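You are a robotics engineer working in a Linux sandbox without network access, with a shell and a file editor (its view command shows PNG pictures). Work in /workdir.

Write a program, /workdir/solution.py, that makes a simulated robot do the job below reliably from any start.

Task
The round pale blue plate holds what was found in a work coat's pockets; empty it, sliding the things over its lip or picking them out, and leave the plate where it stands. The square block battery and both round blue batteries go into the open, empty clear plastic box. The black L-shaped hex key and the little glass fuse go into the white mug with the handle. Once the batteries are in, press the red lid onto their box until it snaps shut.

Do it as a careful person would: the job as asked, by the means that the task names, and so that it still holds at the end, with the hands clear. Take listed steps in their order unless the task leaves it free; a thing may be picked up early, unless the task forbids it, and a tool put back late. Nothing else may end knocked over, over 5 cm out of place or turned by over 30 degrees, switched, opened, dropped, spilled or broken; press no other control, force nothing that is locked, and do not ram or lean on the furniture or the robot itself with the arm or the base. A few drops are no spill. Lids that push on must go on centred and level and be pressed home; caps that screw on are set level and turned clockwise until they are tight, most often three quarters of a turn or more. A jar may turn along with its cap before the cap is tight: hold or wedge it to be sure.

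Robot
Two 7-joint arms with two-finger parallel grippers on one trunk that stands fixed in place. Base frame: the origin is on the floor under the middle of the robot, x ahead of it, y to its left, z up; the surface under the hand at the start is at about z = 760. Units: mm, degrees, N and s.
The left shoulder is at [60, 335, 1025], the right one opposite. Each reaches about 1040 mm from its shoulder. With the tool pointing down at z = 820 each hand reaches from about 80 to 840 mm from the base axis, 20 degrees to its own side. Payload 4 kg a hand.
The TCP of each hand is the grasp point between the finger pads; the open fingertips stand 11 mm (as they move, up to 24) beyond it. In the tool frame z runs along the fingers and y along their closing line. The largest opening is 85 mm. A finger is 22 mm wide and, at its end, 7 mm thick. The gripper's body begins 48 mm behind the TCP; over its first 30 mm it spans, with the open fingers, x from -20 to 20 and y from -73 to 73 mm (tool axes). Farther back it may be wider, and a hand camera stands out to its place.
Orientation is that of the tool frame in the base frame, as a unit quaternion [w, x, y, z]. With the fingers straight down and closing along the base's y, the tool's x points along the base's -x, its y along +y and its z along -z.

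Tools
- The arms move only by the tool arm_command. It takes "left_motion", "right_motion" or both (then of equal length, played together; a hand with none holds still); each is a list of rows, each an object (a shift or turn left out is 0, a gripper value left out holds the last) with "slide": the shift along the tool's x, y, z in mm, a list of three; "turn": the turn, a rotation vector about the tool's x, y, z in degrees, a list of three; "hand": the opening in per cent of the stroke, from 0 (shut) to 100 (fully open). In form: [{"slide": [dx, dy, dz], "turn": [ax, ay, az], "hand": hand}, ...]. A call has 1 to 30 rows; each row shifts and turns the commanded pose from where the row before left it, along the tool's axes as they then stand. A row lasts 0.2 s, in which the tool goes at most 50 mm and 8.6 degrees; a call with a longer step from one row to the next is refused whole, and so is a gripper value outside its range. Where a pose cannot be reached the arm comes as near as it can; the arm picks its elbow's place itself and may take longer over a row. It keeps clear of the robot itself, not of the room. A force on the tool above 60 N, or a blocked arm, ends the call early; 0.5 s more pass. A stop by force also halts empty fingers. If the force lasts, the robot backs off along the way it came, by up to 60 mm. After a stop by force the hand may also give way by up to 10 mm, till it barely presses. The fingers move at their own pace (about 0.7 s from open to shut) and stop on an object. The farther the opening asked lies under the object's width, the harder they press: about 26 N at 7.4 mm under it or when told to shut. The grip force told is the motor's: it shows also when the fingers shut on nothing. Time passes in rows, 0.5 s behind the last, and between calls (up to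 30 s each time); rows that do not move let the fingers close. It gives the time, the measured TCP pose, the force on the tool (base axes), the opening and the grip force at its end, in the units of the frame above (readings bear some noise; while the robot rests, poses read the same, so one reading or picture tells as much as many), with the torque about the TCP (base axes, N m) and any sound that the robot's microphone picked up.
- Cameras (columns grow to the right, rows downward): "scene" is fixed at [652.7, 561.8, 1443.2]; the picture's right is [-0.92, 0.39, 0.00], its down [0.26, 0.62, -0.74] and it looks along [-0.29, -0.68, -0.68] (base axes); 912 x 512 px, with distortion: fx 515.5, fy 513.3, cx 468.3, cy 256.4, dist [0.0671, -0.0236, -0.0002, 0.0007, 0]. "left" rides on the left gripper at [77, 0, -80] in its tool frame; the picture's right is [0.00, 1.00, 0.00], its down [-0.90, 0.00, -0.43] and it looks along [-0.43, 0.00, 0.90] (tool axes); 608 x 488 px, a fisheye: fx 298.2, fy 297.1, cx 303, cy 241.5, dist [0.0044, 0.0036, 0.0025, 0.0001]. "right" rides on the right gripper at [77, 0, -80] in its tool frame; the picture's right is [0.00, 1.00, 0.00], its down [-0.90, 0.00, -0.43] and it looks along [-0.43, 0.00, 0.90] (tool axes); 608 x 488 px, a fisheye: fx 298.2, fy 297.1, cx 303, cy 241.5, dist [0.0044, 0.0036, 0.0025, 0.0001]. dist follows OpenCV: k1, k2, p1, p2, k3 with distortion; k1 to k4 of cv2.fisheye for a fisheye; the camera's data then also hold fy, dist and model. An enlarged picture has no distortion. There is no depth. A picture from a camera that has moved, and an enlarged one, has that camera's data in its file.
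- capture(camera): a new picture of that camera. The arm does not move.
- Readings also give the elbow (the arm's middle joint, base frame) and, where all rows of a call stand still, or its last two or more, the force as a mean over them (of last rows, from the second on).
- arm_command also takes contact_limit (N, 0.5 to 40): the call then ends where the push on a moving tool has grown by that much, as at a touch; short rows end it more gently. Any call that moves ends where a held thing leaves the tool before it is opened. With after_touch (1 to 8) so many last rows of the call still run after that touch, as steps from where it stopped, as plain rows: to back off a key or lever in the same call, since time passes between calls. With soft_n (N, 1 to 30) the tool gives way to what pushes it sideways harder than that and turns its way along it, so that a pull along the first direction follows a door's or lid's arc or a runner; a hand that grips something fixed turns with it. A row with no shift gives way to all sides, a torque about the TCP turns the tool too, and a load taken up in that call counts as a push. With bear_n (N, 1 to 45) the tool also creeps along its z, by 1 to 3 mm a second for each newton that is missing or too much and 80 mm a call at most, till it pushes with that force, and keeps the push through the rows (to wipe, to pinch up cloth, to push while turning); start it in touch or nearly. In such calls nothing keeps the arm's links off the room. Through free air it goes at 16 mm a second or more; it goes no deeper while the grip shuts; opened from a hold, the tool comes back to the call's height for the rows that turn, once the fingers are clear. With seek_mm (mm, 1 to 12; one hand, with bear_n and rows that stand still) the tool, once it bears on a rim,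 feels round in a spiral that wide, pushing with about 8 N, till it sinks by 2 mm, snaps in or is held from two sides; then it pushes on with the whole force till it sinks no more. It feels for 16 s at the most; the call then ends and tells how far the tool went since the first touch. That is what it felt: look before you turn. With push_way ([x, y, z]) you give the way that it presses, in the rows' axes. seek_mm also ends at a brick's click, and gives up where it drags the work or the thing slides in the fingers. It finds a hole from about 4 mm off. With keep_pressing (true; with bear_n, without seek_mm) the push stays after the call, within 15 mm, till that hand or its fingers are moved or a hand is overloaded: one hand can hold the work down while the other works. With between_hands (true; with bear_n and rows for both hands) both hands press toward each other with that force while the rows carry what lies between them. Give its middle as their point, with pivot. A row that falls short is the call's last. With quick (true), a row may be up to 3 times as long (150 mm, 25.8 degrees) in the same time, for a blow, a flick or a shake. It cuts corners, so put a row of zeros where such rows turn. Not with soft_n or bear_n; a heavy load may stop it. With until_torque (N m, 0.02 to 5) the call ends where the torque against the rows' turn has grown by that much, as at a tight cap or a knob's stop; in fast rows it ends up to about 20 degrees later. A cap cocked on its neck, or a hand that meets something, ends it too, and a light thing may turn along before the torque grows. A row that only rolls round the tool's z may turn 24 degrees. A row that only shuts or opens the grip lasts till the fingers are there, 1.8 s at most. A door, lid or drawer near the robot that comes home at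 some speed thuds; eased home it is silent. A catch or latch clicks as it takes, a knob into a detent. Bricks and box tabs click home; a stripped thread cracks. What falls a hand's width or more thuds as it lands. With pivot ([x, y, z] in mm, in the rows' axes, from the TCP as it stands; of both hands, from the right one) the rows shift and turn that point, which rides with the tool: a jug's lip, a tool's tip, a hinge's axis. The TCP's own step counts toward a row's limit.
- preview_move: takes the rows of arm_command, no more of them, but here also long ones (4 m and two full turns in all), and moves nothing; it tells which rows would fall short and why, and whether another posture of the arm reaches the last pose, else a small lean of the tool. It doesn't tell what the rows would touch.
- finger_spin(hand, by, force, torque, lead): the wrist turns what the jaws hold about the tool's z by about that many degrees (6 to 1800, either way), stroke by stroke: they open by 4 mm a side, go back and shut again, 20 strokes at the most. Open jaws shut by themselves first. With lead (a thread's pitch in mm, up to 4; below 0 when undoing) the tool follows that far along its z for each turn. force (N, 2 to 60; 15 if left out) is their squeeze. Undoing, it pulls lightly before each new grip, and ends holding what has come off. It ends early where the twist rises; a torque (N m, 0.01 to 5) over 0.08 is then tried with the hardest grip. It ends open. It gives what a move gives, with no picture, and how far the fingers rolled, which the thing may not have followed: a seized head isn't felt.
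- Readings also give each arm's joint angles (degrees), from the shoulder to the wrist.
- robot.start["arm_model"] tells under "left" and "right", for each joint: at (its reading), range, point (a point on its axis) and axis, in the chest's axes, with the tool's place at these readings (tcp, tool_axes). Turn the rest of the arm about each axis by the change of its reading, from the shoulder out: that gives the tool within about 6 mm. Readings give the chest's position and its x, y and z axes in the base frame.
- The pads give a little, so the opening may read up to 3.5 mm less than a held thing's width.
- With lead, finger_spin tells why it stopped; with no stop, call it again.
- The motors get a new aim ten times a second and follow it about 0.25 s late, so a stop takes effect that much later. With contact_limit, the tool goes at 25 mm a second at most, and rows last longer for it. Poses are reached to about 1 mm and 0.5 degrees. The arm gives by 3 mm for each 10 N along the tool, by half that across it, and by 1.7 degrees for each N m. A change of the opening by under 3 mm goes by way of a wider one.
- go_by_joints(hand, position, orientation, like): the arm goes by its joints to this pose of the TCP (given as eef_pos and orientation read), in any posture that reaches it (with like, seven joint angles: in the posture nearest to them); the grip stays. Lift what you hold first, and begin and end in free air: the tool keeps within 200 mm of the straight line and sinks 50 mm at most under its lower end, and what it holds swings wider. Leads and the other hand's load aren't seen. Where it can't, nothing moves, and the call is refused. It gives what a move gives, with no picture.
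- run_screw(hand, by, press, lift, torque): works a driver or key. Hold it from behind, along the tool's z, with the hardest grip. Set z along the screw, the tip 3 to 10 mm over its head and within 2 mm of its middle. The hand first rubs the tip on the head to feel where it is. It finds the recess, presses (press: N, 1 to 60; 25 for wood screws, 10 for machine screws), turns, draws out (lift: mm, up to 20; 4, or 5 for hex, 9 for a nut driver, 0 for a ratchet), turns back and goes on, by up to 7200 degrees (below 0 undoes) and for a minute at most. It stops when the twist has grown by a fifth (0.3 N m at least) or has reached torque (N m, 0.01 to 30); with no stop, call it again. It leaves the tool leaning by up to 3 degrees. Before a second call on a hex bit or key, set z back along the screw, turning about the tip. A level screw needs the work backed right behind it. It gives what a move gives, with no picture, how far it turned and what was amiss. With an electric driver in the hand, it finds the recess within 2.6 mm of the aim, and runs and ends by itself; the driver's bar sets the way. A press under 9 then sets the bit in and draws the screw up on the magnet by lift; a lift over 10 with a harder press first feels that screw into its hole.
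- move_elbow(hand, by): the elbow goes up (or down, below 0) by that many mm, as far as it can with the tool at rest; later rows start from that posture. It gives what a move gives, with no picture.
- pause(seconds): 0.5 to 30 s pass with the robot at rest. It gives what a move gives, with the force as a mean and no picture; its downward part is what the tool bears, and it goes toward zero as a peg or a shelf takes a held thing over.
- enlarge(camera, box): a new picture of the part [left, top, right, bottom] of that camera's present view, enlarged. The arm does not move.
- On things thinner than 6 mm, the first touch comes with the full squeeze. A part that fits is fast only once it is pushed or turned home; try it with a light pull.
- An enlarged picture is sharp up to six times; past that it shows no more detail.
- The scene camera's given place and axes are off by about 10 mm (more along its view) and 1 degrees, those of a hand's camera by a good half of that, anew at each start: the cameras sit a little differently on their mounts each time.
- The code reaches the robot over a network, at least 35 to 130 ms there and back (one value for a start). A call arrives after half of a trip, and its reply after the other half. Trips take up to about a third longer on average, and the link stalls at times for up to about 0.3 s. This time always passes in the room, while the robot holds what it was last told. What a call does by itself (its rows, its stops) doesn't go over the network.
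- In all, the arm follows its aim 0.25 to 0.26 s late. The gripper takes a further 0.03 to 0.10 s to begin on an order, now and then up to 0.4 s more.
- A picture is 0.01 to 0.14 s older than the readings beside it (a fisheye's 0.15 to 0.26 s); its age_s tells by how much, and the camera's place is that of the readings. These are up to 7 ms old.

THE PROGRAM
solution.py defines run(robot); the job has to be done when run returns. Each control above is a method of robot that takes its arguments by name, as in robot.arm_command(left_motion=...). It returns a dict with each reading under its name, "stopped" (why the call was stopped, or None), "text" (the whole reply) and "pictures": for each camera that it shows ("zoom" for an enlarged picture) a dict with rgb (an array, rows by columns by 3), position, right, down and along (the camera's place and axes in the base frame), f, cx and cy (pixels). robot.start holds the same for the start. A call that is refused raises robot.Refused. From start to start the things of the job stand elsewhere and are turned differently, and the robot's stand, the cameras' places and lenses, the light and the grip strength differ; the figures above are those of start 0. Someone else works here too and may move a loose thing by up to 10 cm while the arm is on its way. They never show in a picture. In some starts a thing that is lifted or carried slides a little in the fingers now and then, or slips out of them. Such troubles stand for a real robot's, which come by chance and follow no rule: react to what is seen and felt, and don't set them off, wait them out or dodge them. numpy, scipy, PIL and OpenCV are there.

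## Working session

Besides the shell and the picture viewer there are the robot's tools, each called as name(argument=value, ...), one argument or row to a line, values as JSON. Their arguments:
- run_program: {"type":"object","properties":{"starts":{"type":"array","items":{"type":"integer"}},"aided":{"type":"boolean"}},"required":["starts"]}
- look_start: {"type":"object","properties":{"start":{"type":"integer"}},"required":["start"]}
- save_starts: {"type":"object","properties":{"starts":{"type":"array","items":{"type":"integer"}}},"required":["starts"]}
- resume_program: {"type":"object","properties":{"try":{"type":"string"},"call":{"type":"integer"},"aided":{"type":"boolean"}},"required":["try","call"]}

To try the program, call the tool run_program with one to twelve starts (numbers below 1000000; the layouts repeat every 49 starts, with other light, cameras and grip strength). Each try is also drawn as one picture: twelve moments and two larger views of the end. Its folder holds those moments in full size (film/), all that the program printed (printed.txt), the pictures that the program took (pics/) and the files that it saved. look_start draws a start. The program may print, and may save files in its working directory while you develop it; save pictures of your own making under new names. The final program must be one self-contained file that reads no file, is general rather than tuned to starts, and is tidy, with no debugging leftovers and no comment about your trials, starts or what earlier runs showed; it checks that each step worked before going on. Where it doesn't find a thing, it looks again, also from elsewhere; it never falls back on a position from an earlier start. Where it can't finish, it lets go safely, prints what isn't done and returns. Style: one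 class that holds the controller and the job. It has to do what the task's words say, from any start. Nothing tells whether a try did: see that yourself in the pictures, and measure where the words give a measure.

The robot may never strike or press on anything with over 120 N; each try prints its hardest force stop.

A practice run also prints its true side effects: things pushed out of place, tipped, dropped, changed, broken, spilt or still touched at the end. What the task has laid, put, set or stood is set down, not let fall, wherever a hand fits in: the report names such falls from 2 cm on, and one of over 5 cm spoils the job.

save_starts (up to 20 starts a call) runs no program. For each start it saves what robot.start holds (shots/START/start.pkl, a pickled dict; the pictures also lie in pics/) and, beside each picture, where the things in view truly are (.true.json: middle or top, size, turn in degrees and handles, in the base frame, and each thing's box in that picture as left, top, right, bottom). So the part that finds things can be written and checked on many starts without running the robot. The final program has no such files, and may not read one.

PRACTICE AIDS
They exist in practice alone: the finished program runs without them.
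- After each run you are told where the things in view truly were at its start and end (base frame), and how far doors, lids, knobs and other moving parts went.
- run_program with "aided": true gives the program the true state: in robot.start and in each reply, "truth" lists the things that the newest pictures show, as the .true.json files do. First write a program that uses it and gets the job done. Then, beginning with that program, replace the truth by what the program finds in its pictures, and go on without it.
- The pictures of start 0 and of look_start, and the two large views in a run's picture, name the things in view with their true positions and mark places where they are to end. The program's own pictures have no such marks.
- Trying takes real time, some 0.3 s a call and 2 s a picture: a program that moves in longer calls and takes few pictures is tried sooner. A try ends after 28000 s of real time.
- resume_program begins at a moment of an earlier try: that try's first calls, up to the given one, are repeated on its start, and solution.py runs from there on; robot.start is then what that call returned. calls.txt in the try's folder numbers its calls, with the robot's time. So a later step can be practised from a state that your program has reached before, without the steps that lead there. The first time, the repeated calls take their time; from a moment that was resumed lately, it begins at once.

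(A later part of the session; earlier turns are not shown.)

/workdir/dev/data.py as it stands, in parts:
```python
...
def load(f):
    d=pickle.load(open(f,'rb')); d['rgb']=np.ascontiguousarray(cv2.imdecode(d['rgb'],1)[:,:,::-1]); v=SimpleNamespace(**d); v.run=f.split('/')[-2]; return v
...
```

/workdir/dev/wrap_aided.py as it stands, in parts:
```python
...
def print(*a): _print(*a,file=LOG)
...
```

run_program(
  starts=[57,59,69,76,82,107,120,133],
  aided=true,
)

```text
start 57: the program ran to its end; ended at 273 s after 213 calls; force stops 0; side effects: none; picture: runs/025_start57/film.png
truly, at the start (base frame, mm): block battery middle [378.0, -103.0, 788.0], turned -90.0 degrees; food box middle [440.0, 240.0, 797.0], turned -90.0 degrees; aa battery middle [328.0, -44.0, 771.0], turned -94.0 degrees; aa battery middle [297.0, -82.0, 772.0], turned -88.0 degrees; glass fuse middle [389.0, -33.0, 767.0], turned -90.0 degrees; mug middle [367.0, -268.0, 807.0], turned 130.0 degrees; hex key middle [351.0, -70.0, 767.0], turned 0.0 degrees; black extension lead middle [401.0, 72.0, 765.0]; tweezer leaf middle [290.0, 261.0, 767.0], turned to 3.2 degrees (shut 3.0, open 0.0); extension lead plug middle [523.0, 11.0, 768.0], turned -51.0 degrees; bent tweezers middle [295.0, 269.0, 763.0], turned 41.0 degrees; old toothbrush middle [248.0, 201.0, 771.0], turned -79.0 degrees; alcohol dispenser middle [640.0, 90.0, 801.0], turned -90.0 degrees; lid middle [560.0, -150.0, 778.0], turned -90.0 degrees; flex bracket middle [336.0, 338.0, 770.0], turned -90.0 degrees; cross bit middle [224.0, 192.0, 775.0], turned 10.0 degrees
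truly, at the end (base frame, mm): food box middle [440.0, 239.0, 796.0], turned -90.0 degrees; glass fuse middle [376.0, -282.0, 770.0], turned -70.0 degrees; mug middle [371.0, -265.0, 807.0], turned 126.0 degrees; hex key middle [433.0, -329.0, 774.0], turned -156.0 degrees; lid middle [440.0, 239.0, 826.0], turned -90.0 degrees; battery bracket middle [339.0, 371.0, 770.0], turned -90.0 degrees; sensor ribbon middle [311.0, 403.0, 775.0]; flex bracket middle [336.0, 338.0, 770.0], turned -90.0 degrees; used cotton swab middle [409.0, 387.0, 765.0], turned -69.0 degrees; syringe middle [423.0, 427.0, 771.0], turned -4.0 degrees; silicone repair mat middle [368.0, 378.0, 763.0], turned -90.0 degrees; kitchen scale tare button middle [484.0, -395.0, 779.0], slid to -0.0 (shut 0.0, open 2.0); syringe plunger middle [424.0, 461.0, 774.0], slid to -0.0 (shut 0.0, open 42.0); opened phone middle [307.0, 347.0, 767.0], turned -90.0 degrees; used cotton swab middle [370.0, 448.0, 765.0], turned 147.0 degrees; board flex cable middle [293.0, 349.0, 770.0], turned -90.0 degrees
truly, parts that move: tweezer leaf turns from 3 (shut) to 0 (open) degrees: 3.2 at the start, 3.2 to 3.2 on the way, 3.2 at the end; kitchen scale tare button slides from 0 (shut) to 2 (open) mm: -0 at the start, -0 to -0 on the way, -0 at the end; screwdriver swivel cap turns from 0 (shut) to 360 (open) degrees: 0 at the start, 0 to 0 on the way, 0 at the end; syringe plunger slides from 0 (shut) to 42 (open) mm: -0 at the start, -0 to -0 on the way, -0 at the end

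start 59: the program ran to its end; ended at 280 s after 213 calls; force stops 0; side effects: none; picture: runs/025_start59/film.png
truly, at the start (base frame, mm): block battery middle [379.0, -53.0, 788.0], turned -90.0 degrees; food box middle [422.0, 295.0, 796.0], turned -179.0 degrees; aa battery middle [328.0, 8.0, 771.0], turned -94.0 degrees; aa battery middle [297.0, -32.0, 772.0], turned -88.0 degrees; glass fuse middle [389.0, 17.0, 767.0], turned -90.0 degrees; mug middle [303.0, -271.0, 807.0], turned -102.0 degrees; hex key middle [351.0, -20.0, 767.0], turned 0.0 degrees; plate middle [347.0, -18.0, 774.0], turned -90.0 degrees; black extension lead middle [401.0, 122.0, 765.0]; tweezer leaf middle [290.0, 311.0, 767.0], turned to 3.2 degrees (shut 3.0, open 0.0); bent tweezers middle [295.0, 319.0, 763.0], turned 41.0 degrees; old toothbrush middle [248.0, 251.0, 771.0], turned -79.0 degrees; brown wire middle [229.0, -81.0, 762.0]; cross bit middle [224.0, 242.0, 775.0], turned 10.0 degrees; white wire middle [222.0, -88.0, 762.0]; flex bracket middle [336.0, 388.0, 770.0], turned -90.0 degrees
truly, at the end (base frame, mm): food box middle [421.0, 294.0, 796.0], turned -179.0 degrees; glass fuse middle [297.0, -264.0, 770.0], turned -105.0 degrees; mug middle [303.0, -268.0, 807.0], turned -106.0 degrees; hex key middle [304.0, -260.0, 810.0], turned 75.0 degrees; lid middle [419.0, 294.0, 825.0], turned -179.0 degrees; flex bracket middle [336.0, 388.0, 770.0], turned -90.0 degrees; battery bracket middle [339.0, 421.0, 770.0], turned -90.0 degrees; sensor ribbon middle [311.0, 453.0, 775.0]; kitchen scale tare button middle [484.0, -345.0, 779.0], slid to -0.0 (shut 0.0, open 2.0); opened phone middle [307.0, 397.0, 767.0], turned -90.0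 degrees; used cotton swab middle [409.0, 437.0, 765.0], turned -69.0 degrees; screen flex cable middle [294.0, 378.0, 770.0], turned -90.0 degrees; silicone repair mat middle [368.0, 428.0, 763.0], turned -90.0 degrees; board flex cable middle [293.0, 399.0, 770.0], turned -90.0 degrees; phone battery middle [295.0, 397.0, 768.0], turned -90.0 degrees; syringe middle [423.0, 477.0, 771.0], turned -4.0 degrees
truly, parts that move: tweezer leaf turns from 3 (shut) to 0 (open) degrees: 3.2 at the start, 3.2 to 3.2 on the way, 3.2 at the end; kitchen scale tare button slides from 0 (shut) to 2 (open) mm: -0 at the start, -0 to -0 on the way, -0 at the end; screwdriver swivel cap turns from 0 (shut) to 360 (open) degrees: 0 at the start, 0 to 0 on the way, 0 at the end

start 69: the program ran to its end; ended at 736 s after 654 calls; force stops 0; side effects: plate was pushed out of place; plate was to be left alone; picture: runs/025_start69/film.png
truly, at the start (base frame, mm): block battery middle [379.0, -53.0, 788.0], turned -90.0 degrees; food box middle [465.0, 287.0, 797.0], turned 91.0 degrees; aa battery middle [328.0, 8.0, 771.0], turned -94.0 degrees; aa battery middle [297.0, -32.0, 772.0], turned -88.0 degrees; glass fuse middle [389.0, 17.0, 767.0], turned -90.0 degrees; mug middle [384.0, -290.0, 807.0], turned 98.0 degrees; hex key middle [351.0, -20.0, 767.0], turned 0.0 degrees; lid middle [560.0, -100.0, 778.0], turned -90.0 degrees; plate middle [347.0, -18.0, 774.0], turned -90.0 degrees; extension lead coupler middle [482.0, 29.0, 768.0], turned -57.0 degrees; spudger middle [564.0, 362.0, 762.0], turned -81.0 degrees; flex bracket middle [336.0, 388.0, 770.0], turned -90.0 degrees; used cotton swab middle [409.0, 437.0, 765.0], turned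 -69.0 degrees; battery bracket middle [339.0, 421.0, 770.0], turned -90.0 degrees; tweezer leaf middle [290.0, 311.0, 767.0], turned to 3.2 degrees (shut 3.0, open 0.0); silicone repair mat middle [368.0, 428.0, 763.0], turned -90.0 degrees
truly, at the end (base frame, mm): block battery middle [353.0, -126.0, 788.0], turned -127.0 degrees; food box middle [465.0, 287.0, 797.0], turned 91.0 degrees; aa battery middle [355.0, -52.0, 771.0], turned -131.0 degrees; aa battery middle [297.0, -62.0, 771.0], turned -123.0 degrees; glass fuse middle [392.0, -320.0, 770.0], turned -112.0 degrees; mug middle [385.0, -290.0, 807.0], turned 97.0 degrees; hex key middle [382.0, -316.0, 810.0], turned 75.0 degrees; flex bracket middle [336.0, 388.0, 770.0], turned -90.0 degrees; battery bracket middle [339.0, 421.0, 770.0], turned -90.0 degrees; opened phone middle [307.0, 397.0, 767.0], turned -90.0 degrees; sensor ribbon middle [311.0, 453.0, 775.0]; screen flex cable middle [294.0, 378.0, 770.0], turned -90.0 degrees; used cotton swab middle [409.0, 437.0, 765.0], turned -69.0 degrees; kitchen scale tare button middle [484.0, -345.0, 779.0], slid to -0.0 (shut 0.0, open 2.0); silicone repair mat middle [368.0, 428.0, 763.0], turned -90.0 degrees; board flex cable middle [293.0, 399.0, 770.0], turned -90.0 degrees
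truly, parts that move: tweezer leaf turns from 3 (shut) to 0 (open) degrees: 3.2 at the start, 3.2 to 3.2 on the way, 3.2 at the end; kitchen scale tare button slides from 0 (shut) to 2 (open) mm: -0 at the start, -0 to -0 on the way, -0 at the end; screwdriver swivel cap turns from 0 (shut) to 360 (open) degrees: 0 at the start, 0 to 0 on the way, 0 at the end

start 76: the program ran to its end; ended at 270 s after 208 calls; force stops 0; side effects: none; picture: runs/025_start76/film.png
truly, at the start (base frame, mm): block battery middle [428.0, -103.0, 788.0], turned -90.0 degrees; food box middle [490.0, 240.0, 797.0], turned -90.0 degrees; aa battery middle [378.0, -44.0, 771.0], turned -94.0 degrees; aa battery middle [347.0, -82.0, 772.0], turned -88.0 degrees; glass fuse middle [439.0, -33.0, 767.0], turned -90.0 degrees; mug middle [440.0, -310.0, 807.0], turned 107.0 degrees; hex key middle [401.0, -70.0, 767.0], turned 0.0 degrees; plate middle [397.0, -68.0, 774.0], turned -90.0 degrees; lid middle [610.0, -150.0, 778.0], turned -90.0 degrees; precision screwdriver middle [277.0, 134.0, 772.0], turned 10.0 degrees; old toothbrush middle [298.0, 201.0, 771.0], turned -79.0 degrees; extension lead coupler middle [532.0, -21.0, 768.0], turned -57.0 degrees; brown wire middle [279.0, -131.0, 762.0]; white wire middle [272.0, -138.0, 762.0]; screwdriver swivel cap middle [280.0, 67.0, 769.0], turned to 0.0 degrees (shut 0.0, open 360.0); thin black cable middle [323.0, 50.0, 763.0]
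truly, at the end (base frame, mm): food box middle [490.0, 239.0, 796.0], turned -90.0 degrees; glass fuse middle [443.0, -337.0, 770.0], turned -91.0 degrees; mug middle [440.0, -310.0, 807.0], turned 107.0 degrees; hex key middle [442.0, -335.0, 810.0], turned 83.0 degrees; sensor ribbon middle [361.0, 403.0, 775.0]; lid middle [490.0, 239.0, 826.0], turned -90.0 degrees; flex bracket middle [386.0, 338.0, 770.0], turned -90.0 degrees; board flex cable middle [343.0, 349.0, 770.0], turned -90.0 degrees; phone battery middle [345.0, 347.0, 768.0], turned -90.0 degrees; opened phone middle [357.0, 347.0, 767.0], turned -90.0 degrees; screen flex cable middle [344.0, 328.0, 770.0], turned -90.0 degrees; silicone repair mat middle [418.0, 378.0, 763.0], turned -90.0 degrees; used cotton swab middle [420.0, 448.0, 765.0], turned 147.0 degrees; charging port plate middle [297.0, 332.0, 769.0], turned -90.0 degrees; speaker module middle [294.0, 347.0, 767.0], turned -90.0 degrees; back cover middle [339.0, 462.0, 769.0], turned 70.0 degrees
truly, parts that move: screwdriver swivel cap turns from 0 (shut) to 360 (open) degrees: 0 at the start, 0 to 0 on the way, 0 at the end; tweezer leaf turns from 3 (shut) to 0 (open) degrees: 3.2 at the start, 3.2 to 3.2 on the way, 3.2 at the end; kitchen scale tare button slides from 0 (shut) to 2 (open) mm: -0 at the start, -0 to -0 on the way, -0 at the end; syringe plunger slides from 0 (shut) to 42 (open) mm: -0 at the start, -0 to -0 on the way, -0 at the end

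start 82: the program ran to its end; ended at 278 s after 223 calls; force stops 0; side effects: none; picture: runs/025_start82/film.png
truly, at the start (base frame, mm): block battery middle [379.0, -53.0, 788.0], turned -90.0 degrees; food box middle [440.0, 290.0, 797.0], turned -90.0 degrees; aa battery middle [328.0, 6.0, 771.0], turned -94.0 degrees; aa battery middle [297.0, -32.0, 772.0], turned -88.0 degrees; glass fuse middle [389.0, 17.0, 767.0], turned -90.0 degrees; mug middle [272.0, -233.0, 807.0], turned -53.0 degrees; hex key middle [351.0, -20.0, 767.0], turned 0.0 degrees; lid middle [560.0, -100.0, 778.0], turned -90.0 degrees; plate middle [347.0, -18.0, 774.0], turned -90.0 degrees; extension lead coupler middle [482.0, 29.0, 768.0], turned -57.0 degrees; kitchen scale middle [570.0, -290.0, 769.0], turned -90.0 degrees; kitchen scale tare button middle [484.0, -345.0, 779.0], slid to -0.0 (shut 0.0, open 2.0); extension lead plug middle [523.0, 61.0, 768.0], turned -51.0 degrees; brown wire middle [229.0, -81.0, 762.0]; white wire middle [222.0, -88.0, 762.0]; red wire tangle middle [208.0, -82.0, 762.0], turned -89.0 degrees
truly, at the end (base frame, mm): food box middle [440.0, 290.0, 796.0], turned -90.0 degrees; aa battery middle [440.0, 256.0, 777.0], turned 5.0 degrees; aa battery middle [441.0, 281.0, 777.0], turned 0.0 degrees; mug middle [271.0, -232.0, 807.0], turned -56.0 degrees; hex key middle [256.0, -226.0, 809.0], turned 75.0 degrees; lid middle [440.0, 290.0, 826.0], turned -90.0 degrees; flex bracket middle [336.0, 388.0, 770.0], turned -90.0 degrees; battery bracket middle [339.0, 421.0, 770.0], turned -90.0 degrees; sensor ribbon middle [311.0, 453.0, 775.0]; opened phone middle [307.0, 397.0, 767.0], turned -90.0 degrees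; silicone repair mat middle [368.0, 428.0, 763.0], turned -90.0 degrees; screen flex cable middle [294.0, 378.0, 770.0], turned -90.0 degrees; board flex cable middle [293.0, 399.0, 770.0], turned -90.0 degrees; kitchen scale tare button middle [484.0, -345.0, 779.0], slid to -0.0 (shut 0.0, open 2.0); phone battery middle [295.0, 397.0, 768.0], turned -90.0 degrees; tweezer leaf middle [290.0, 311.0, 767.0], turned to 3.2 degrees (shut 3.0, open 0.0)
truly, parts that move: kitchen scale tare button slides from 0 (shut) to 2 (open) mm: -0 at the start, -0 to -0 on the way, -0 at the end; tweezer leaf turns from 3 (shut) to 0 (open) degrees: 3.2 at the start, 3.2 to 3.2 on the way, 3.2 at the end; screwdriver swivel cap turns from 0 (shut) to 360 (open) degrees: 0 at the start, 0 to 0 on the way, 0 at the end

start 107: the program ran to its end; ended at 731 s after 667 calls; force stops 0; side effects: none; picture: runs/025_start107/film.png
truly, at the start (base frame, mm): block battery middle [379.0, -53.0, 788.0], turned -90.0 degrees; food box middle [440.0, 290.0, 797.0], turned -90.0 degrees; aa battery middle [328.0, 6.0, 771.0], turned -94.0 degrees; aa battery middle [297.0, -32.0, 772.0], turned -88.0 degrees; glass fuse middle [389.0, 17.0, 767.0], turned -90.0 degrees; mug middle [360.0, -251.0, 807.0], turned -173.0 degrees; hex key middle [351.0, -20.0, 767.0], turned 0.0 degrees; spudger middle [564.0, 362.0, 762.0], turned -81.0 degrees; flex bracket middle [336.0, 388.0, 770.0], turned -90.0 degrees; used cotton swab middle [409.0, 437.0, 765.0], turned -69.0 degrees; battery bracket middle [339.0, 421.0, 770.0], turned -90.0 degrees; silicone repair mat middle [368.0, 428.0, 763.0], turned -90.0 degrees; tweezer leaf middle [290.0, 311.0,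 767.0], turned to 3.2 degrees (shut 3.0, open 0.0); opened phone middle [307.0, 397.0, 767.0], turned -90.0 degrees; bent tweezers middle [295.0, 319.0, 763.0], turned 41.0 degrees; screen flex cable middle [294.0, 378.0, 770.0], turned -90.0 degrees
truly, at the end (base frame, mm): block battery middle [379.0, -53.0, 788.0], turned -90.0 degrees; food box middle [440.0, 290.0, 797.0], turned -90.0 degrees; aa battery middle [331.0, -2.0, 771.0], turned -93.0 degrees; aa battery middle [295.0, -31.0, 772.0], turned -85.0 degrees; glass fuse middle [380.0, -253.0, 770.0], turned -93.0 degrees; mug middle [360.0, -251.0, 807.0], turned -173.0 degrees; hex key middle [352.0, -16.0, 767.0], turned -3.0 degrees; lid middle [440.0, 290.0, 826.0], turned -90.0 degrees; flex bracket middle [336.0, 388.0, 770.0], turned -90.0 degrees; battery bracket middle [339.0, 421.0, 770.0], turned -90.0 degrees; sensor ribbon middle [311.0, 453.0, 775.0]; opened phone middle [307.0, 397.0, 767.0], turned -90.0 degrees; screen flex cable middle [294.0, 378.0, 770.0], turned -90.0 degrees; used cotton swab middle [409.0, 437.0, 765.0], turned -69.0 degrees; board flex cable middle [293.0, 399.0, 770.0], turned -90.0 degrees; silicone repair mat middle [368.0, 428.0, 763.0], turned -90.0 degrees
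truly, parts that move: tweezer leaf turns from 3 (shut) to 0 (open) degrees: 3.2 at the start, 3.2 to 3.2 on the way, 3.2 at the end; kitchen scale tare button slides from 0 (shut) to 2 (open) mm: -0 at the start, -0 to -0 on the way, -0 at the end; screwdriver swivel cap turns from 0 (shut) to 360 (open) degrees: 0 at the start, 0 to 0 on the way, 0 at the end

start 120: the program ran to its end; ended at 281 s after 210 calls; force stops 0; side effects: none; picture: runs/025_start120/film.png
truly, at the start (base frame, mm): block battery middle [429.0, -3.0, 788.0], turned -90.0 degrees; food box middle [490.0, 340.0, 797.0], turned -90.0 degrees; aa battery middle [378.0, 56.0, 771.0], turned -94.0 degrees; aa battery middle [347.0, 18.0, 772.0], turned -88.0 degrees; glass fuse middle [439.0, 67.0, 767.0], turned -90.0 degrees; mug middle [340.0, -201.0, 807.0], turned -137.0 degrees; hex key middle [401.0, 30.0, 767.0], turned 0.0 degrees; plate middle [397.0, 32.0, 774.0], turned -90.0 degrees; lid middle [610.0, -50.0, 778.0], turned -90.0 degrees; kitchen scale tare button middle [534.0, -295.0, 779.0], slid to -0.0 (shut 0.0, open 2.0); brown wire middle [279.0, -31.0, 762.0]; white wire middle [272.0, -38.0, 762.0]; kitchen scale middle [620.0, -240.0, 769.0], turned -90.0 degrees; red wire tangle middle [258.0, -32.0, 762.0], turned -89.0 degrees; old toothbrush middle [298.0, 301.0, 771.0], turned -79.0 degrees; cross bit middle [274.0, 292.0, 775.0], turned 10.0 degrees
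truly, at the end (base frame, mm): food box middle [491.0, 339.0, 796.0], turned -90.0 degrees; aa battery middle [490.0, 305.0, 777.0], turned 1.0 degrees; aa battery middle [491.0, 346.0, 777.0], turned 0.0 degrees; glass fuse middle [366.0, -190.0, 770.0], turned -53.0 degrees; mug middle [340.0, -201.0, 807.0], turned -136.0 degrees; hex key middle [346.0, -193.0, 806.0], turned 79.0 degrees; lid middle [491.0, 339.0, 826.0], turned -90.0 degrees; screen flex cable middle [344.0, 428.0, 770.0], turned -90.0 degrees; flex bracket middle [386.0, 438.0, 770.0], turned -90.0 degrees; tweezer leaf middle [340.0, 361.0, 767.0], turned to 3.2 degrees (shut 3.0, open 0.0); bent tweezers middle [345.0, 369.0, 763.0], turned 41.0 degrees; board flex cable middle [343.0, 449.0, 770.0], turned -90.0 degrees; phone battery middle [345.0, 447.0, 768.0], turned -90.0 degrees; opened phone middle [357.0, 447.0, 767.0], turned -90.0 degrees; battery bracket middle [389.0, 471.0, 770.0], turned -90.0 degrees; charging port plate middle [297.0, 432.0, 769.0], turned -90.0 degrees
truly, parts that move: kitchen scale tare button slides from 0 (shut) to 2 (open) mm: -0 at the start, -0 to -0 on the way, -0 at the end; tweezer leaf turns from 3 (shut) to 0 (open) degrees: 3.2 at the start, 3.2 to 3.2 on the way, 3.2 at the end; screwdriver swivel cap turns from 0 (shut) to 360 (open) degrees: 0 at the start, 0 to 0 on the way, 0 at the end; syringe plunger slides from 0 (shut) to 42 (open) mm: -0 at the start, -0 to -0 on the way, -0 at the end

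start 133: the program ran to its end; ended at 271 s after 213 calls; force stops 0; side effects: none; picture: runs/025_start133/film.png
truly, at the start (base frame, mm): block battery middle [429.0, -53.0, 788.0], turned -90.0 degrees; food box middle [490.0, 290.0, 797.0], turned -90.0 degrees; aa battery middle [378.0, 6.0, 771.0], turned -94.0 degrees; aa battery middle [347.0, -32.0, 772.0], turned -88.0 degrees; glass fuse middle [439.0, 17.0, 767.0], turned -90.0 degrees; mug middle [348.0, -214.0, 807.0], turned -100.0 degrees; hex key middle [401.0, -20.0, 767.0], turned 0.0 degrees; black extension lead middle [451.0, 122.0, 765.0]; old toothbrush middle [298.0, 251.0, 771.0], turned -79.0 degrees; precision screwdriver middle [277.0, 184.0, 772.0], turned 10.0 degrees; cross bit middle [274.0, 242.0, 775.0], turned 10.0 degrees; tweezer leaf middle [340.0, 311.0, 767.0], turned to 3.2 degrees (shut 3.0, open 0.0); thin black cable middle [323.0, 100.0, 763.0]; bent tweezers middle [345.0, 319.0, 763.0], turned 41.0 degrees; screwdriver swivel cap middle [280.0, 117.0, 769.0], turned to 0.0 degrees (shut 0.0, open 360.0); plate middle [397.0, -18.0, 774.0], turned -90.0 degrees
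truly, at the end (base frame, mm): food box middle [490.0, 289.0, 796.0], turned -90.0 degrees; glass fuse middle [348.0, -209.0, 770.0], turned -99.0 degrees; mug middle [348.0, -213.0, 807.0], turned -102.0 degrees; hex key middle [348.0, -205.0, 810.0], turned 80.0 degrees; lid middle [490.0, 289.0, 826.0], turned -90.0 degrees; flex bracket middle [386.0, 388.0, 770.0], turned -90.0 degrees; screen flex cable middle [344.0, 378.0, 770.0], turned -90.0 degrees; board flex cable middle [343.0, 399.0, 770.0], turned -90.0 degrees; battery bracket middle [389.0, 421.0, 770.0], turned -90.0 degrees; sensor ribbon middle [361.0, 453.0, 775.0]; phone battery middle [345.0, 397.0, 768.0], turned -90.0 degrees; opened phone middle [357.0, 397.0, 767.0], turned -90.0 degrees; charging port plate middle [297.0, 382.0, 769.0], turned -90.0 degrees; tweezer leaf middle [340.0, 311.0, 767.0], turned to 3.2 degrees (shut 3.0, open 0.0); speaker module middle [294.0, 397.0, 767.0], turned -90.0 degrees; silicone repair mat middle [418.0, 428.0, 763.0], turned -90.0 degrees
truly, parts that move: tweezer leaf turns from 3 (shut) to 0 (open) degrees: 3.2 at the start, 3.2 to 3.2 on the way, 3.2 at the end; screwdriver swivel cap turns from 0 (shut) to 360 (open) degrees: 0 at the start, 0 to 0 on the way, 0 at the end; kitchen scale tare button slides from 0 (shut) to 2 (open) mm: -0 at the start, -0 to -0 on the way, -0 at the end
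```

```bash
cd /workdir/runs && echo 107; sed -n 8,45p 025_start107/log.txt | cut -c1-210; echo; echo 69; grep -n "LOCATE\|MOVED\|True\|False" 025_start69/log.txt | cut -c1-330 | head -12
```

```text
107
   22.1 r travel<park                  [ 358.4 -169.5  980.5] [-100.   -8.   -0.] w 85.4 g 0.0 Fz -0.6 J [ 39  12   7 105   4  67  45] E 1434 
   24.6 r travel<park                  [ 380.7 -379.3 1081.8] [-90.  -0.   0.] w 85.4 g 0.1 Fz 0.4 J [13  1 23 98  0 80 99] E 1444 
   26.2 l travel<look_at               [344.7  78.5 911.3] [90. 20. -0.] w 85.5 g 0.0 Fz 0.7 J [150 -33 103 124  30  36  26] E 1376 
   27.1 l travel<look_at               [349.6  76.5 866.1] [90. 20. -0.] w 85.5 g 0.0 Fz 0.0 J [157 -37 113 126  37  28  23] E 1363 
   29.2 l travel<look_at               [351.3  77.2 910.2] [90. 20. -0.] w 85.5 g 0.1 Fz 0.2 J [150 -34 104 123  30  36  27] E 1375 
   30.3 l travel<look_at               [393.5  -0.2 907.4] [90. 20.  0.] w 85.5 g 0.0 Fz 0.8 J [168 -39 113 109  33  41  22] E 1354 
   31.2 l travel<look_at               [392.    2.2 867.9] [90. 20.  0.] w 85.5 g 0.2 Fz -0.3 J [171 -42 118 113  38  34  19] E 1339 
LOCATE cell [('block', array([ 31.5, -35. ,  28.3]), -90.0), ('cell', array([-19.5,  24. ,  11.3]), -94.0), ('cell', array([-50.5, -14. ,  11.3]), -88.0), ('fuse', array([41.5, 35. ,  7.4]), -90.0), ('key', arr
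   34.1 l travel<pick                  [390.3   3.4 900.6] [90. 20. -0.] w 85.5 g 0.1 Fz 0.8 J [168 -39 114 111  33  39  22] E 1352 
   36.4 l travel<pick                  [351.1   5.4 899.7] [87.  7. -0.] w 27.1 g 0.0 Fz -0.3 J [175 -55  92 108  58  71  -6] E 1264  left hand out of reach, approached as far as the arm can: row 3 (row 3: join
   37.2 l travel<pick                  [350.9   5.5 899.7] [87.  7. -0.] w 27.1 g 0.0 Fz 0.3 J [175 -57  91 108  59  72  -7] E 1257  left hand out of reach, approached as far as the arm can: row 1 (row 1: joint
   39.0 l settle<pick                  [350.3   6.7 895. ] [87.  7. -0.] w 27.1 g 0.1 Fz -0.4 J [175 -57  91 108  60  72  -7] E 1258  left hand out of reach, approached as far as the arm can: row 1 (row 1: join
   39.8 l settle<pick                  [350.2   6.6 890.8] [88.  7. -0.] w 27.1 g 0.0 Fz -0.1 J [175 -58  91 109  61  72  -9] E 1252  left hand out of reach, approached as far as the arm can: row 1 (row 1: join
   40.5 l settle<pick                  [348.9   7.7 882.2] [88.  7. -0.] w 27.1 g 0.1 Fz 0.4 J [175 -61  89 110  64  74 -11] E 1231  left hand out of reach, approached as far as the arm can: row 1 (row 1: joint
   41.3 l settle<pick                  [347.3   8.3 873.9] [88.  8. -1.] w 27.1 g 0.1 Fz 0.0 J [175 -63  88 111  66  74 -14] E 1220  left hand out of reach, approached as far as the arm can: row 1 (row 1: joint
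   43.0 l lower<pick                   [349.6   8.6 859. ] [88.  8. -1.] w 27.1 g 0.1 Fz -0.8 J [175 -64  89 112  68  73 -14] E 1210  left hand out of reach, approached as far as the arm can: row 6 (row 6: join
   44.8 l lower<pick                   [351.3   9.1 845.2] [88.  8. -1.] w 27.1 g 0.1 Fz -1.5 J [175 -65  91 113  70  71 -15] E 1203  left hand out of reach, approached as far as the arm can: row 6 (row 6: join
   45.6 l grip<pick                    [351.3   9.1 845.2] [88.  8. -1.] w 27.1 g 0.0 Fz -0.2 J [175 -65  91 113  70  71 -15] E 1203 
   46.9 l pick<stow                    [351.5   9.9 905. ] [88.  8. -1.] w 27.1 g 0.1 Fz 0.1 J [173 -60  85 109  63  76 -11] E 1239 
   47.9 l travel<look_at               [348.   74.9 907.5] [90. 20. -0.] w 85.5 g 0.0 Fz 0.5 J [153 -65  75 123  65  68 -10] E 1203 
   48.8 l travel<look_at               [347.5  76.6 869.5] [90. 20.  0.] w 85.5 g 0.0 Fz 0.2 J [154 -68  80 126  71  64 -13] E 1186 
   50.9 l travel<look_at               [347.6  77.4 909.8] [90. 20.  0.] w 85.5 g 0.0 Fz -0.2 J [153 -65  75 123  64  68 -10] E 1207 
   51.8 l travel<look_at               [392.    2.  908.7] [90. 20.  0.] w 85.5 g 0.0 Fz 0.3 J [165 -66  81 109  67  70  -7] E 1199 
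   52.8 l travel<look_at               [393.1   1.2 870.8] [90. 20. -0.] w 85.5 g 0.0 Fz 0.6 J [165 -69  85 113  72  65  -9] E 1178 
LOCATE cell [('block', array([ 31.5, -35. ,  28.3]), -90.0), ('cell', array([-19.5,  24. ,  11.3]), -94.0), ('cell', array([-50.5, -14. ,  11.3]), -88.0), ('fuse', array([41.5, 35. ,  7.4]), -90.0), ('key', arr
   54.7 l travel<pick                  [392.6   3.4 901. ] [90. 20. -0.] w 85.5 g 0.0 Fz -0.3 J [164 -66  82 111  68  67  -7] E 1199 
   55.9 l travel<pick                  [347.4  10.  901.1] [87.  6. -0.] w 26.9 g 0.0 Fz -0.4 J [175 -59  88 108  61  76  -9] E 1248  left hand out of reach, approached as far as the arm can: row 3 (row 3: join
   56.7 l travel<pick                  [347.6  10.8 899.2] [87.  6. -0.] w 26.9 g 0.0 Fz -0.7 J [175 -54  93 108  57  71  -6] E 1273  left hand out of reach, approached as far as the arm can: row 1 (row 1: join
   58.6 l settle<pick                  [346.6  11.9 894.5] [87.  6. -0.] w 26.9 g 0.1 Fz -0.3 J [175 -57  90 109  60  73  -8] E 1253  left hand out of reach, approached as far as the arm can: row 1 (row 1: join
   59.3 l settle<pick                  [346.5  11.7 890.2] [87.  6. -0.] w 26.9 g 0.0 Fz 0.2 J [175 -58  90 109  61  73  -8] E 1251  left hand out of reach, approached as far as the arm can: row 1 (row 1: joint
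   60.0 l settle<pick                  [347.3  12.3 885.4] [87.  6. -0.] w 26.9 g 0.0 Fz 0.2 J [175 -58  91 110  61  72  -9] E 1249  left hand out of reach, approached as far as the arm can: row 1 (row 1: joint
   60.8 l settle<pick                  [347.4  12.2 880.6] [87.  6. -0.] w 26.9 g 0.0 Fz -0.2 J [175 -59  91 110  62  72 -10] E 1246  left hand out of reach, approached as far as the arm can: row 1 (row 1: join
   62.4 l lower<pick                   [349.1  12.8 869.1] [88.  7. -0.] w 26.9 g 0.1 Fz -0.3 J [175 -61  91 111  65  72 -12] E 1233  left hand out of reach, approached as far as the arm can: row 5 (row 5: join
   64.3 l lower<pick                   [348.2  14.  857.6] [88.  7. -1.] w 26.9 g 0.2 Fz -0.1 J [175 -63  91 113  67  72 -14] E 1222  left hand out of reach, approached as far as the arm can: row 5 (row 5: join
   65.0 l grip<pick                    [348.3  14.  857.8] [88.  7. -1.] w 26.9 g 0.1 Fz 0.7 J [175 -62  91 112  67  72 -14] E 1219 
   66.4 l pick<stow                    [348.   14.4 918.4] [88.  7. -1.] w 26.9 g 0.0 Fz -0.3 J [173 -57  85 108  59  77  -9] E 1254 
   67.4 l travel<look_at               [349.5  77.9 911.3] [89. 20. -0.] w 85.2 g 0.0 Fz 0.0 J [152 -64  75 123  64  67  -8] E 1209 
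   68.3 l travel<look_at               [344.1  77.3 865.9] [90. 20.  0.] w 85.2 g 0.1 Fz 0.8 J [154 -67  82 127  71  62 -13] E 1189 

69
14:LOCATE cell [('block', array([ 31.5, -35. ,  28.3]), -90.0), ('cell', array([-19.5,  26. ,  11.3]), -94.0), ('cell', array([-50.5, -14. ,  11.3]), -88.0), ('fuse', array([41.5, 35. ,  7.4]), -90.0), ('key', array([-44. , -17.3,   6.8]), 0.0)]
32:LOCATE cell [('block', array([ 31.5, -35. ,  28.3]), -90.0), ('cell', array([-19.5,  26. ,  11.3]), -94.0), ('cell', array([-50.5, -14. ,  11.3]), -88.0), ('fuse', array([41.5, 35. ,  7.4]), -90.0), ('key', array([-44. , -17.3,   6.8]), 0.0)]
51:LOCATE cell [('block', array([ 31.5, -35. ,  28.3]), -90.0), ('cell', array([-19.5,  26. ,  11.3]), -94.0), ('cell', array([-50.5, -14. ,  11.3]), -88.0), ('fuse', array([41.5, 35. ,  7.4]), -90.0), ('key', array([-44. , -17.3,   6.8]), 0.0)]
72:LOCATE cell [('block', array([ 31.5, -35. ,  28.3]), -90.0), ('cell', array([-19.5,  26. ,  11.3]), -94.0), ('cell', array([-50.5, -14. ,  11.3]), -88.0), ('fuse', array([41.5, 35. ,  7.4]), -90.0), ('key', array([-44. , -17.3,   6.8]), 0.0)]
93:LOCATE cell [('block', array([ 31.5, -35. ,  28.3]), -90.0), ('cell', array([-19.5,  26. ,  11.3]), -94.0), ('cell', array([-50.5, -14. ,  11.3]), -88.0), ('fuse', array([41.5, 35. ,  7.4]), -90.0), ('key', array([-44. , -17.3,   6.8]), 0.0)]
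111:LOCATE cell [('block', array([ 31.5, -35. ,  28.3]), -90.0), ('cell', array([-19.5,  26. ,  11.3]), -94.0), ('cell', array([-50.5, -14. ,  11.3]), -88.0), ('fuse', array([41.5, 35. ,  7.4]), -90.0), ('key', array([-44. , -17.3,   6.8]), 0.0)]
131:LOCATE cell [('block', array([ 31.5, -35. ,  28.3]), -90.0), ('cell', array([-19.5,  26. ,  11.3]), -94.0), ('cell', array([-50.5, -14. ,  11.3]), -88.0), ('fuse', array([41.5, 35. ,  7.4]), -90.0), ('key', array([-44. , -17.3,   6.8]), 0.0)]
143:cell False
150:LOCATE cell [('block', array([ 31.5, -35. ,  28.3]), -90.0), ('cell', array([-19.5,  26. ,  11.3]), -94.0), ('cell', array([-50.5, -14. ,  11.3]), -88.0), ('fuse', array([41.5, 35. ,  7.4]), -90.0), ('key', array([-44. , -17.3,   6.8]), 0.0)]
171:LOCATE cell [('block', array([ 31.5, -35. ,  28.3]), -90.0), ('cell', array([-19.5,  26. ,  11.3]), -94.0), ('cell', array([-50.5, -14. ,  11.3]), -88.0), ('fuse', array([41.5, 35. ,  7.4]), -90.0), ('key', array([-44. , -17.3,   6.8]), 0.0)]
188:LOCATE cell [('block', array([ 31.5, -35. ,  28.3]), -90.0), ('cell', array([-19.5,  26. ,  11.3]), -94.0), ('cell', array([-50.5, -14. ,  11.3]), -88.0), ('fuse', array([41.5, 35. ,  7.4]), -90.0), ('key', array([-44. , -17.3,   6.8]), 0.0)]
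207:LOCATE cell [('block', array([ 31.5, -35. ,  28.3]), -90.0), ('cell', array([-19.5,  26. ,  11.3]), -94.0), ('cell', array([-50.5, -14. ,  11.3]), -88.0), ('fuse', array([41.5, 35. ,  7.4]), -90.0), ('key', array([-44. , -17.3,   6.8]), 0.0)]
```

```bash
cd /workdir/runs && echo 57; grep -n "KEY in hand" 025_start57/log.txt | cut -c1-250;  sed -n '/^fuse True/,/^key/p' 025_start57/log.txt | cut -c1-230
```

```text
57
110:KEY in hand {'name': 'hex key', 'centre': [357.0, -304.0, 884.0], 'size': [95.0, 36.0, 5.0], 'yaw': 81.0, 'tilt': 36, 'foot_top_z': [854.0, 913.0], 'handles': [[370.0, -311.0, 894.0]]} expected [ 365.4 -296.1  909.1]
fuse True
  165.5 r travel<look_at               [ 345.4 -164.9  909. ] [-90.  20.   0.] w 85.4 g 0.1 Fz 0.4 J [  3  11 -10 127 -27  39  97] E 1436 
  166.5 r travel<look_at               [ 348.4 -162.8  868.5] [-90.  20.  -0.] w 85.4 g 0.1 Fz -1.1 J [  1  18 -12 129 -31  31 103] E 1426 
LOCATE key [('block', array([ 93.5, 339. ,  34. ]), 0.0), ('cell', array([ 93.5, 270. ,  17. ]), 5.0), ('cell', array([ 93.5, 297. ,  17. ]), 0.0), ('fuse', array([  26.5, -216. ,   10. ]), -66.0), ('key', array([-43. , -17.3,   6
  168.6 r travel<pick                  [ 348.7 -162.2  899.2] [-90.  20.  -0.] w 85.4 g 0.0 Fz -0.1 J [  2  14 -10 127 -28  38  99] E 1434 
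  172.5 r travel<pick                  [286.3 -86.1 899.7] [-180.   20.   -0.] w 14.8 g 0.2 Fz 0.5 J [101  12  44 132  17  28 -72] E 1433 
  173.6 r travel<pick                  [287.2 -84.6 852.5] [-180.   20.   -0.] w 14.8 g 0.0 Fz -0.4 J [ 95  21  40 136  12  16 -69] E 1414 
  177.6 r settle<pick                  [307.  -85.2 798.7] [-180.   19.    0.] w 14.8 g 0.1 Fz -0.3 J [ 82  31  31 137   9   4 -65] E 1383 
  178.4 r settle<pick                  [309.1 -85.1 799. ] [-180.   19.    0.] w 14.8 g 0.2 Fz 0.7 J [ 82  31  31 136   9   4 -65] E 1382 
  181.3 r lower<pick                   [310.  -86.9 790.6] [-180.   19.    0.] w 14.8 g 0.1 Fz 0.9 J [ 81  32  30 137   9   2 -65] E 1378 the force on the tool changed by as much as w
  182.4 r grip<pick                    [309.9 -86.7 790.9] [-180.   19.    0.] w 5.6 g 7.1 Fz 0.6 J [ 81  32  30 137   9   2 -65] E 1378 
  183.5 r pick<stow                    [309.5 -86.4 809.6] [-180.   19.    0.] w 5.6 g 7.3 Fz 0.0 J [ 82  28  31 136   9   7 -64] E 1394 
  185.1 r travel<carry                 [309.1 -86.3 930.4] [-180.   19.   -0.] w 5.1 g 7.4 Fz -0.6 J [ 94   8  40 127  17  35 -67] E 1440 
  188.2 r travel<carry                 [ 365.1 -339.6  932.5] [-100.   20.    0.] w 5.1 g 7.0 Fz -0.4 J [ 98 -49  80 124  37  59  45] E 1301 
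KEY in hand {'name': 'hex key', 'centre': [357.0, -304.0, 884.0], 'size': [95.0, 36.0, 5.0], 'yaw': 81.0, 'tilt': 36, 'foot_top_z': [854.0, 913.0], 'handles': [[370.0, -311.0, 894.0]]} expected [ 365.4 -296.1  909.1]
  190.1 r put_key_in_mug<stow          [ 367.7 -339.   976.9] [-100.   20.    1.] w 5.1 g 6.5 Fz 0.2 J [ 95 -47  74 119  32  66  46] E 1314 
  192.8 r put_key_in_mug<stow          [ 368.1 -339.7  977.1] [-100.   20.    0.] w 5.1 g 7.4 Fz 0.3 J [ 95 -13 110 118  -9  58  99] E 1435  right hand out of reach, approached as far as the arm can: row 1
  195.6 r travel<carry                 [ 390.3 -278.1  974.5] [-100.  -48.    0.] w 5.1 g 7.4 Fz -1.1 J [175 -52 109  99  52 117  -1] E 1288  right hand out of reach, approached as far as the arm can: row 10 (row 10: joint 1, 6 at
  196.4 r settle<put_key_in_mug        [ 390.1 -279.1  973.2] [-100.  -49.    0.] w 5.1 g 7.5 Fz -0.2 J [175 -52 109  99  52 117  -1] E 1282  right hand out of reach, approached as far as the arm can: row 1 (row 1: joint 1, 6 at i
  197.3 r settle<put_key_in_mug        [ 391.5 -276.4  960.6] [-100.  -48.   -0.] w 5.1 g 7.8 Fz 0.3 J [175 -54 108 100  53 117  -3] E 1272 
  198.0 r settle<put_key_in_mug        [ 391.5 -276.4  961. ] [-100.  -48.   -0.] w 5.1 g 7.3 Fz -0.7 J [175 -54 108 100  53 117  -3] E 1272  right hand out of reach, approached as far as the arm can: row 1 (row 1: joint 1, 6 at i
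  198.9 r settle<put_key_in_mug        [ 393.2 -275.1  958.6] [-100.  -48.   -0.] w 5.1 g 6.8 Fz 0.2 J [175 -54 108  99  53 117  -3] E 1268 
  201.7 r put_key_in_mug<stow          [ 392.8 -274.3  909.4] [-100.  -47.   -0.] w 5.1 g 6.7 Fz 0.0 J [175 -63 105 102  58 117 -10] E 1218  right hand out of reach, approached as far as the arm can: row 11 (row 11: joint 1, 6 at 
  207.4 r lower<put_key_in_mug         [ 393.8 -273.9  867. ] [-100.  -47.   -0.] w 4.9 g 7.1 Fz 0.2 J [175 -70 105 103  62 117 -14] E 1172 
  209.5 r lower<put_key_in_mug         [ 393.8 -274.2  855.1] [-100.  -47.   -0.] w 4.9 g 6.6 Fz -0.7 J [175 -71 105 103  63 117 -15] E 1162 the force on the tool changed by as much as w
  210.5 r grip<put_key_in_mug          [ 393.7 -274.2  855.5] [-100.  -47.   -0.] w 13.6 g 0.1 Fz 0.1 J [175 -71 105 103  63 116 -15] E 1165  heard: thud
  211.2 r put_key_in_mug<stow          [ 393.2 -274.4  857.3] [-100.  -47.   -0.] w 13.6 g 0.1 Fz 0.5 J [175 -71 105 103  63 117 -15] E 1163  right hand out of reach, approached as far as the arm can: row 1 (row 1: joint 1, 6 at i
  213.1 r put_key_in_mug<stow          [ 394.1 -276.   948.4] [-100.  -47.   -0.] w 14.0 g 0.0 Fz -0.6 J [175 -55 108 100  54 116  -3] E 1265 
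key True
```

```bash
cd /workdir && python3 -c "
import pickle,numpy as np
s=pickle.load(open('shots/0/start.pkl','rb')); m=s['arm_model']
for h in ('left','right'):
    print(h, type(m[h]))
    x=m[h]
    for k,v in (x.items() if isinstance(x,dict) else enumerate(x)):
        if isinstance(v,list) and isinstance(v[0],dict):
            for j in v: print('  ',j)
        else: print(k,v)
print([k for k in m])
"; for r in 107 69 76; do echo $r; head -9 runs/025_start$r/log.txt | cut -c1-60,95-150; done; grep -h "out of reach" runs/025_start{59,76,82,120,133}/log.txt | cut -c1-75,95-240 | head -20
```

```text
left <class 'dict'>
at [3.02, 13.94, -27.95, 73.1, 6.51, 94.51, 150.26]
range [[-175.0, 175.0], [-126.0, 126.0], [-175.0, 175.0], [2.0, 145.0], [-175.0, 175.0], [-117.0, 117.0], [-175.0, 175.0]]
point [[60.0, 330.0, -128.4], [60.3, 335.4, 0.0], [111.2, 339.1, 204.2], [158.6, 330.9, 409.1], [335.8, 222.3, 426.2], [427.4, 169.8, 434.5], [427.4, 169.6, 267.0]]
axis [[0.0, 0.0, -1.0], [0.0527, 0.9986, 0.0], [0.2406, -0.0127, 0.9706], [0.5008, 0.8582, -0.1129], [0.8655, -0.4947, 0.0785], [0.4963, 0.8682, 0.0001], [0.0, 0.0001, -1.0]]
slides [False, False, False, False, False, False, False]
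tcp [427.4, 169.6, 125.0]
tool_axes [[-1.0, 0.0002, 0.0], [0.0002, 1.0, 0.0001], [0.0, 0.0001, -1.0]]
right <class 'dict'>
at [-38.23, 21.71, -80.77, 84.18, 21.42, 91.96, 138.91]
range [[-175.0, 175.0], [-126.0, 126.0], [-175.0, 175.0], [2.0, 145.0], [-175.0, 175.0], [-117.0, 117.0], [-175.0, 175.0]]
point [[60.0, -330.0, -128.4], [56.7, -334.2, 0.0], [113.9, -387.4, 195.5], [171.0, -431.1, 393.2], [324.1, -289.9, 402.9], [403.8, -220.2, 406.6], [403.8, -220.0, 239.2]]
axis [[0.0, 0.0, 1.0], [0.6189, 0.7855, 0.0], [-0.2905, 0.2289, -0.9291], [-0.6211, 0.6935, 0.3651], [-0.7536, -0.6564, -0.0352], [-0.6568, 0.7541, 0.0001], [-0.0007, -0.0007, 1.0]]
slides [False, False, False, False, False, False, False]
tcp [404.0, -219.9, 97.1]
tool_axes [[-1.0, 0.0006, -0.0007], [0.0006, 1.0, 0.0007], [0.0007, 0.0007, -1.0]]
['left', 'right']
107
    1.2 l survey_bench<run             [ 417.7  214.5 1032.2.4 J [140 -41  81  99  41  88 116] E 1343 
    3.8 l survey_bench<run             [445.6 208.6 976.9] [J [153 -57  97  79  34 101 117] E 1255 
    6.7 l survey_bench<run             [388.8 212.8 940.3] [ [139 -36  98 112  34  66  80] E 1368 
    9.8 l survey_bench<run             [ 388.   241.5 1009.5.3 J [109 -29  87 112  12  61  64] E 1393 
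   13.0 l survey_bench<run             [367.9 210.9 929.5] [.4 J [137 -11 116 126   8  40  18] E 1438 
   16.2 l survey_bench<run             [357.6 213.5 991.4] [.3 J [151 -11 127 109   7  67 -27] E 1438 
   20.1 l survey_bench<run             [386.  212.5 959.1] [3 J [154 -26 111 108  31  71  25] E 1402 
   22.1 r travel<park                  [ 358.4 -169.5  980.5 Fz -0.6 J [ 39  12   7 105   4  67  45] E 1434 
   24.6 r travel<park                  [ 380.7 -379.3 1081.8 0.4 J [13  1 23 98  0 80 99] E 1444 
69
    1.2 l survey_bench<run             [ 417.4  211.5 1028.31 J [  76   25   83   99  -25   78 -168] E 1403 
    3.8 l survey_bench<run             [447.9 211.5 980.4] [J [  43   45   65   79  -36  105 -168] E 1315 
    6.7 l survey_bench<run             [386.5 212.5 940.1] [J [  69   58  108  113  -53   97 -175] E 1238 
    9.1 l survey_bench<run             [386.2 223.4 961.6] [ [  59   68  120  111  -56  117 -175] E 1176  left hand 
   11.0 l survey_bench<run             [385.7 224.6 960.6] [ [  58   68  120  111  -56  117 -175] E 1176  left hand 
   13.0 l survey_bench<run             [385.7 225.4 960.7] [ [  58   68  120  111  -56  117 -175] E 1176  left hand 
   14.9 l survey_bench<run             [384.6 225.  960.6] [J [  59   68  121  112  -56  117 -175] E 1175  left hand
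   16.8 r travel<park                  [ 355.4 -177.1  981.3 -0.4 J [ 12   7  -9 112  -7  59  81] E 1441 
   18.7 r travel<park                  [ 378.6 -378.2 1078.9 -0.7 J [-4  1  5 99  0 79 99] E 1445 
76
    1.4 l survey_bench<run             [ 466.1  162.5 1029.5 [  7  20 -20  85   7  75 150] E 1417 
    4.1 l survey_bench<run             [497.6 161.7 980.8] [J [  5  43 -18  62   0  97 148] E 1334 
    7.2 l survey_bench<run             [436.3 162.5 940.1] [ [ 11  22 -11  99   0  60 112] E 1413 
   10.7 l survey_bench<run             [ 436.5  192.6 1010.30 J [  0  13  -5 102 -20  64  93] E 1434 
   14.1 l survey_bench<run             [416.3 161.7 929.6] [0 J [ 22  13   0 115  -5  41  26] E 1432 
   17.3 l survey_bench<run             [406.9 161.7 989.6] [.2 J [ 33  17  11  97  -5  70 -19] E 1423 
   21.4 l survey_bench<run             [436.8 162.2 959.8] [7 J [25 22 -3 95  8 66 47] E 1415 
   23.5 r travel<park                  [ 405.7 -218.8  980.1 Fz -0.6 J [  9  15 -17 102  11  67  48] E 1429 
   25.3 r travel<park                  [ 379.8 -379.8 1080.5 0.3 J [-15   1  -6  98   0  79  99] E 1447 
  203.0 r put_key_in_mug<stow          [ 294.6 -312.6  974.4] [-100.   20.  Fz -0.1 J [145   3 174 128 -21  63 120] E 1441  right hand out of reach, approached as far as the arm can: row 1
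  198.8 r put_key_in_mug<stow          [ 435.1 -385.4  976.3] [-100.   20.  Fz -0.5 J [-12  16  14 104 -24  67 118] E 1427  right hand out of reach, approached as far as the arm can: row 1
  207.1 r put_key_in_mug<stow          [ 251.3 -275.4  977. ] [-100.   10.  Fz -0.2 J [ 30 -14  22 132  -4  58  73] E 1430  right hand out of reach, approached as far as the arm can: row 1
  205.1 r put_key_in_mug<stow          [ 339.7 -251.   974.5] [-100.   20.  Fz -0.6 J [ 25   0  31 125 -24  55  99] E 1445  right hand out of reach, approached as far as the arm can: row 1
  203.8 r put_key_in_mug<stow          [ 343.7 -258.6  974.8] [-100.   20.  Fz -0.5 J [ 32   0  40 125 -24  56 101] E 1444  right hand out of reach, approached as far as the arm can: row 1
```

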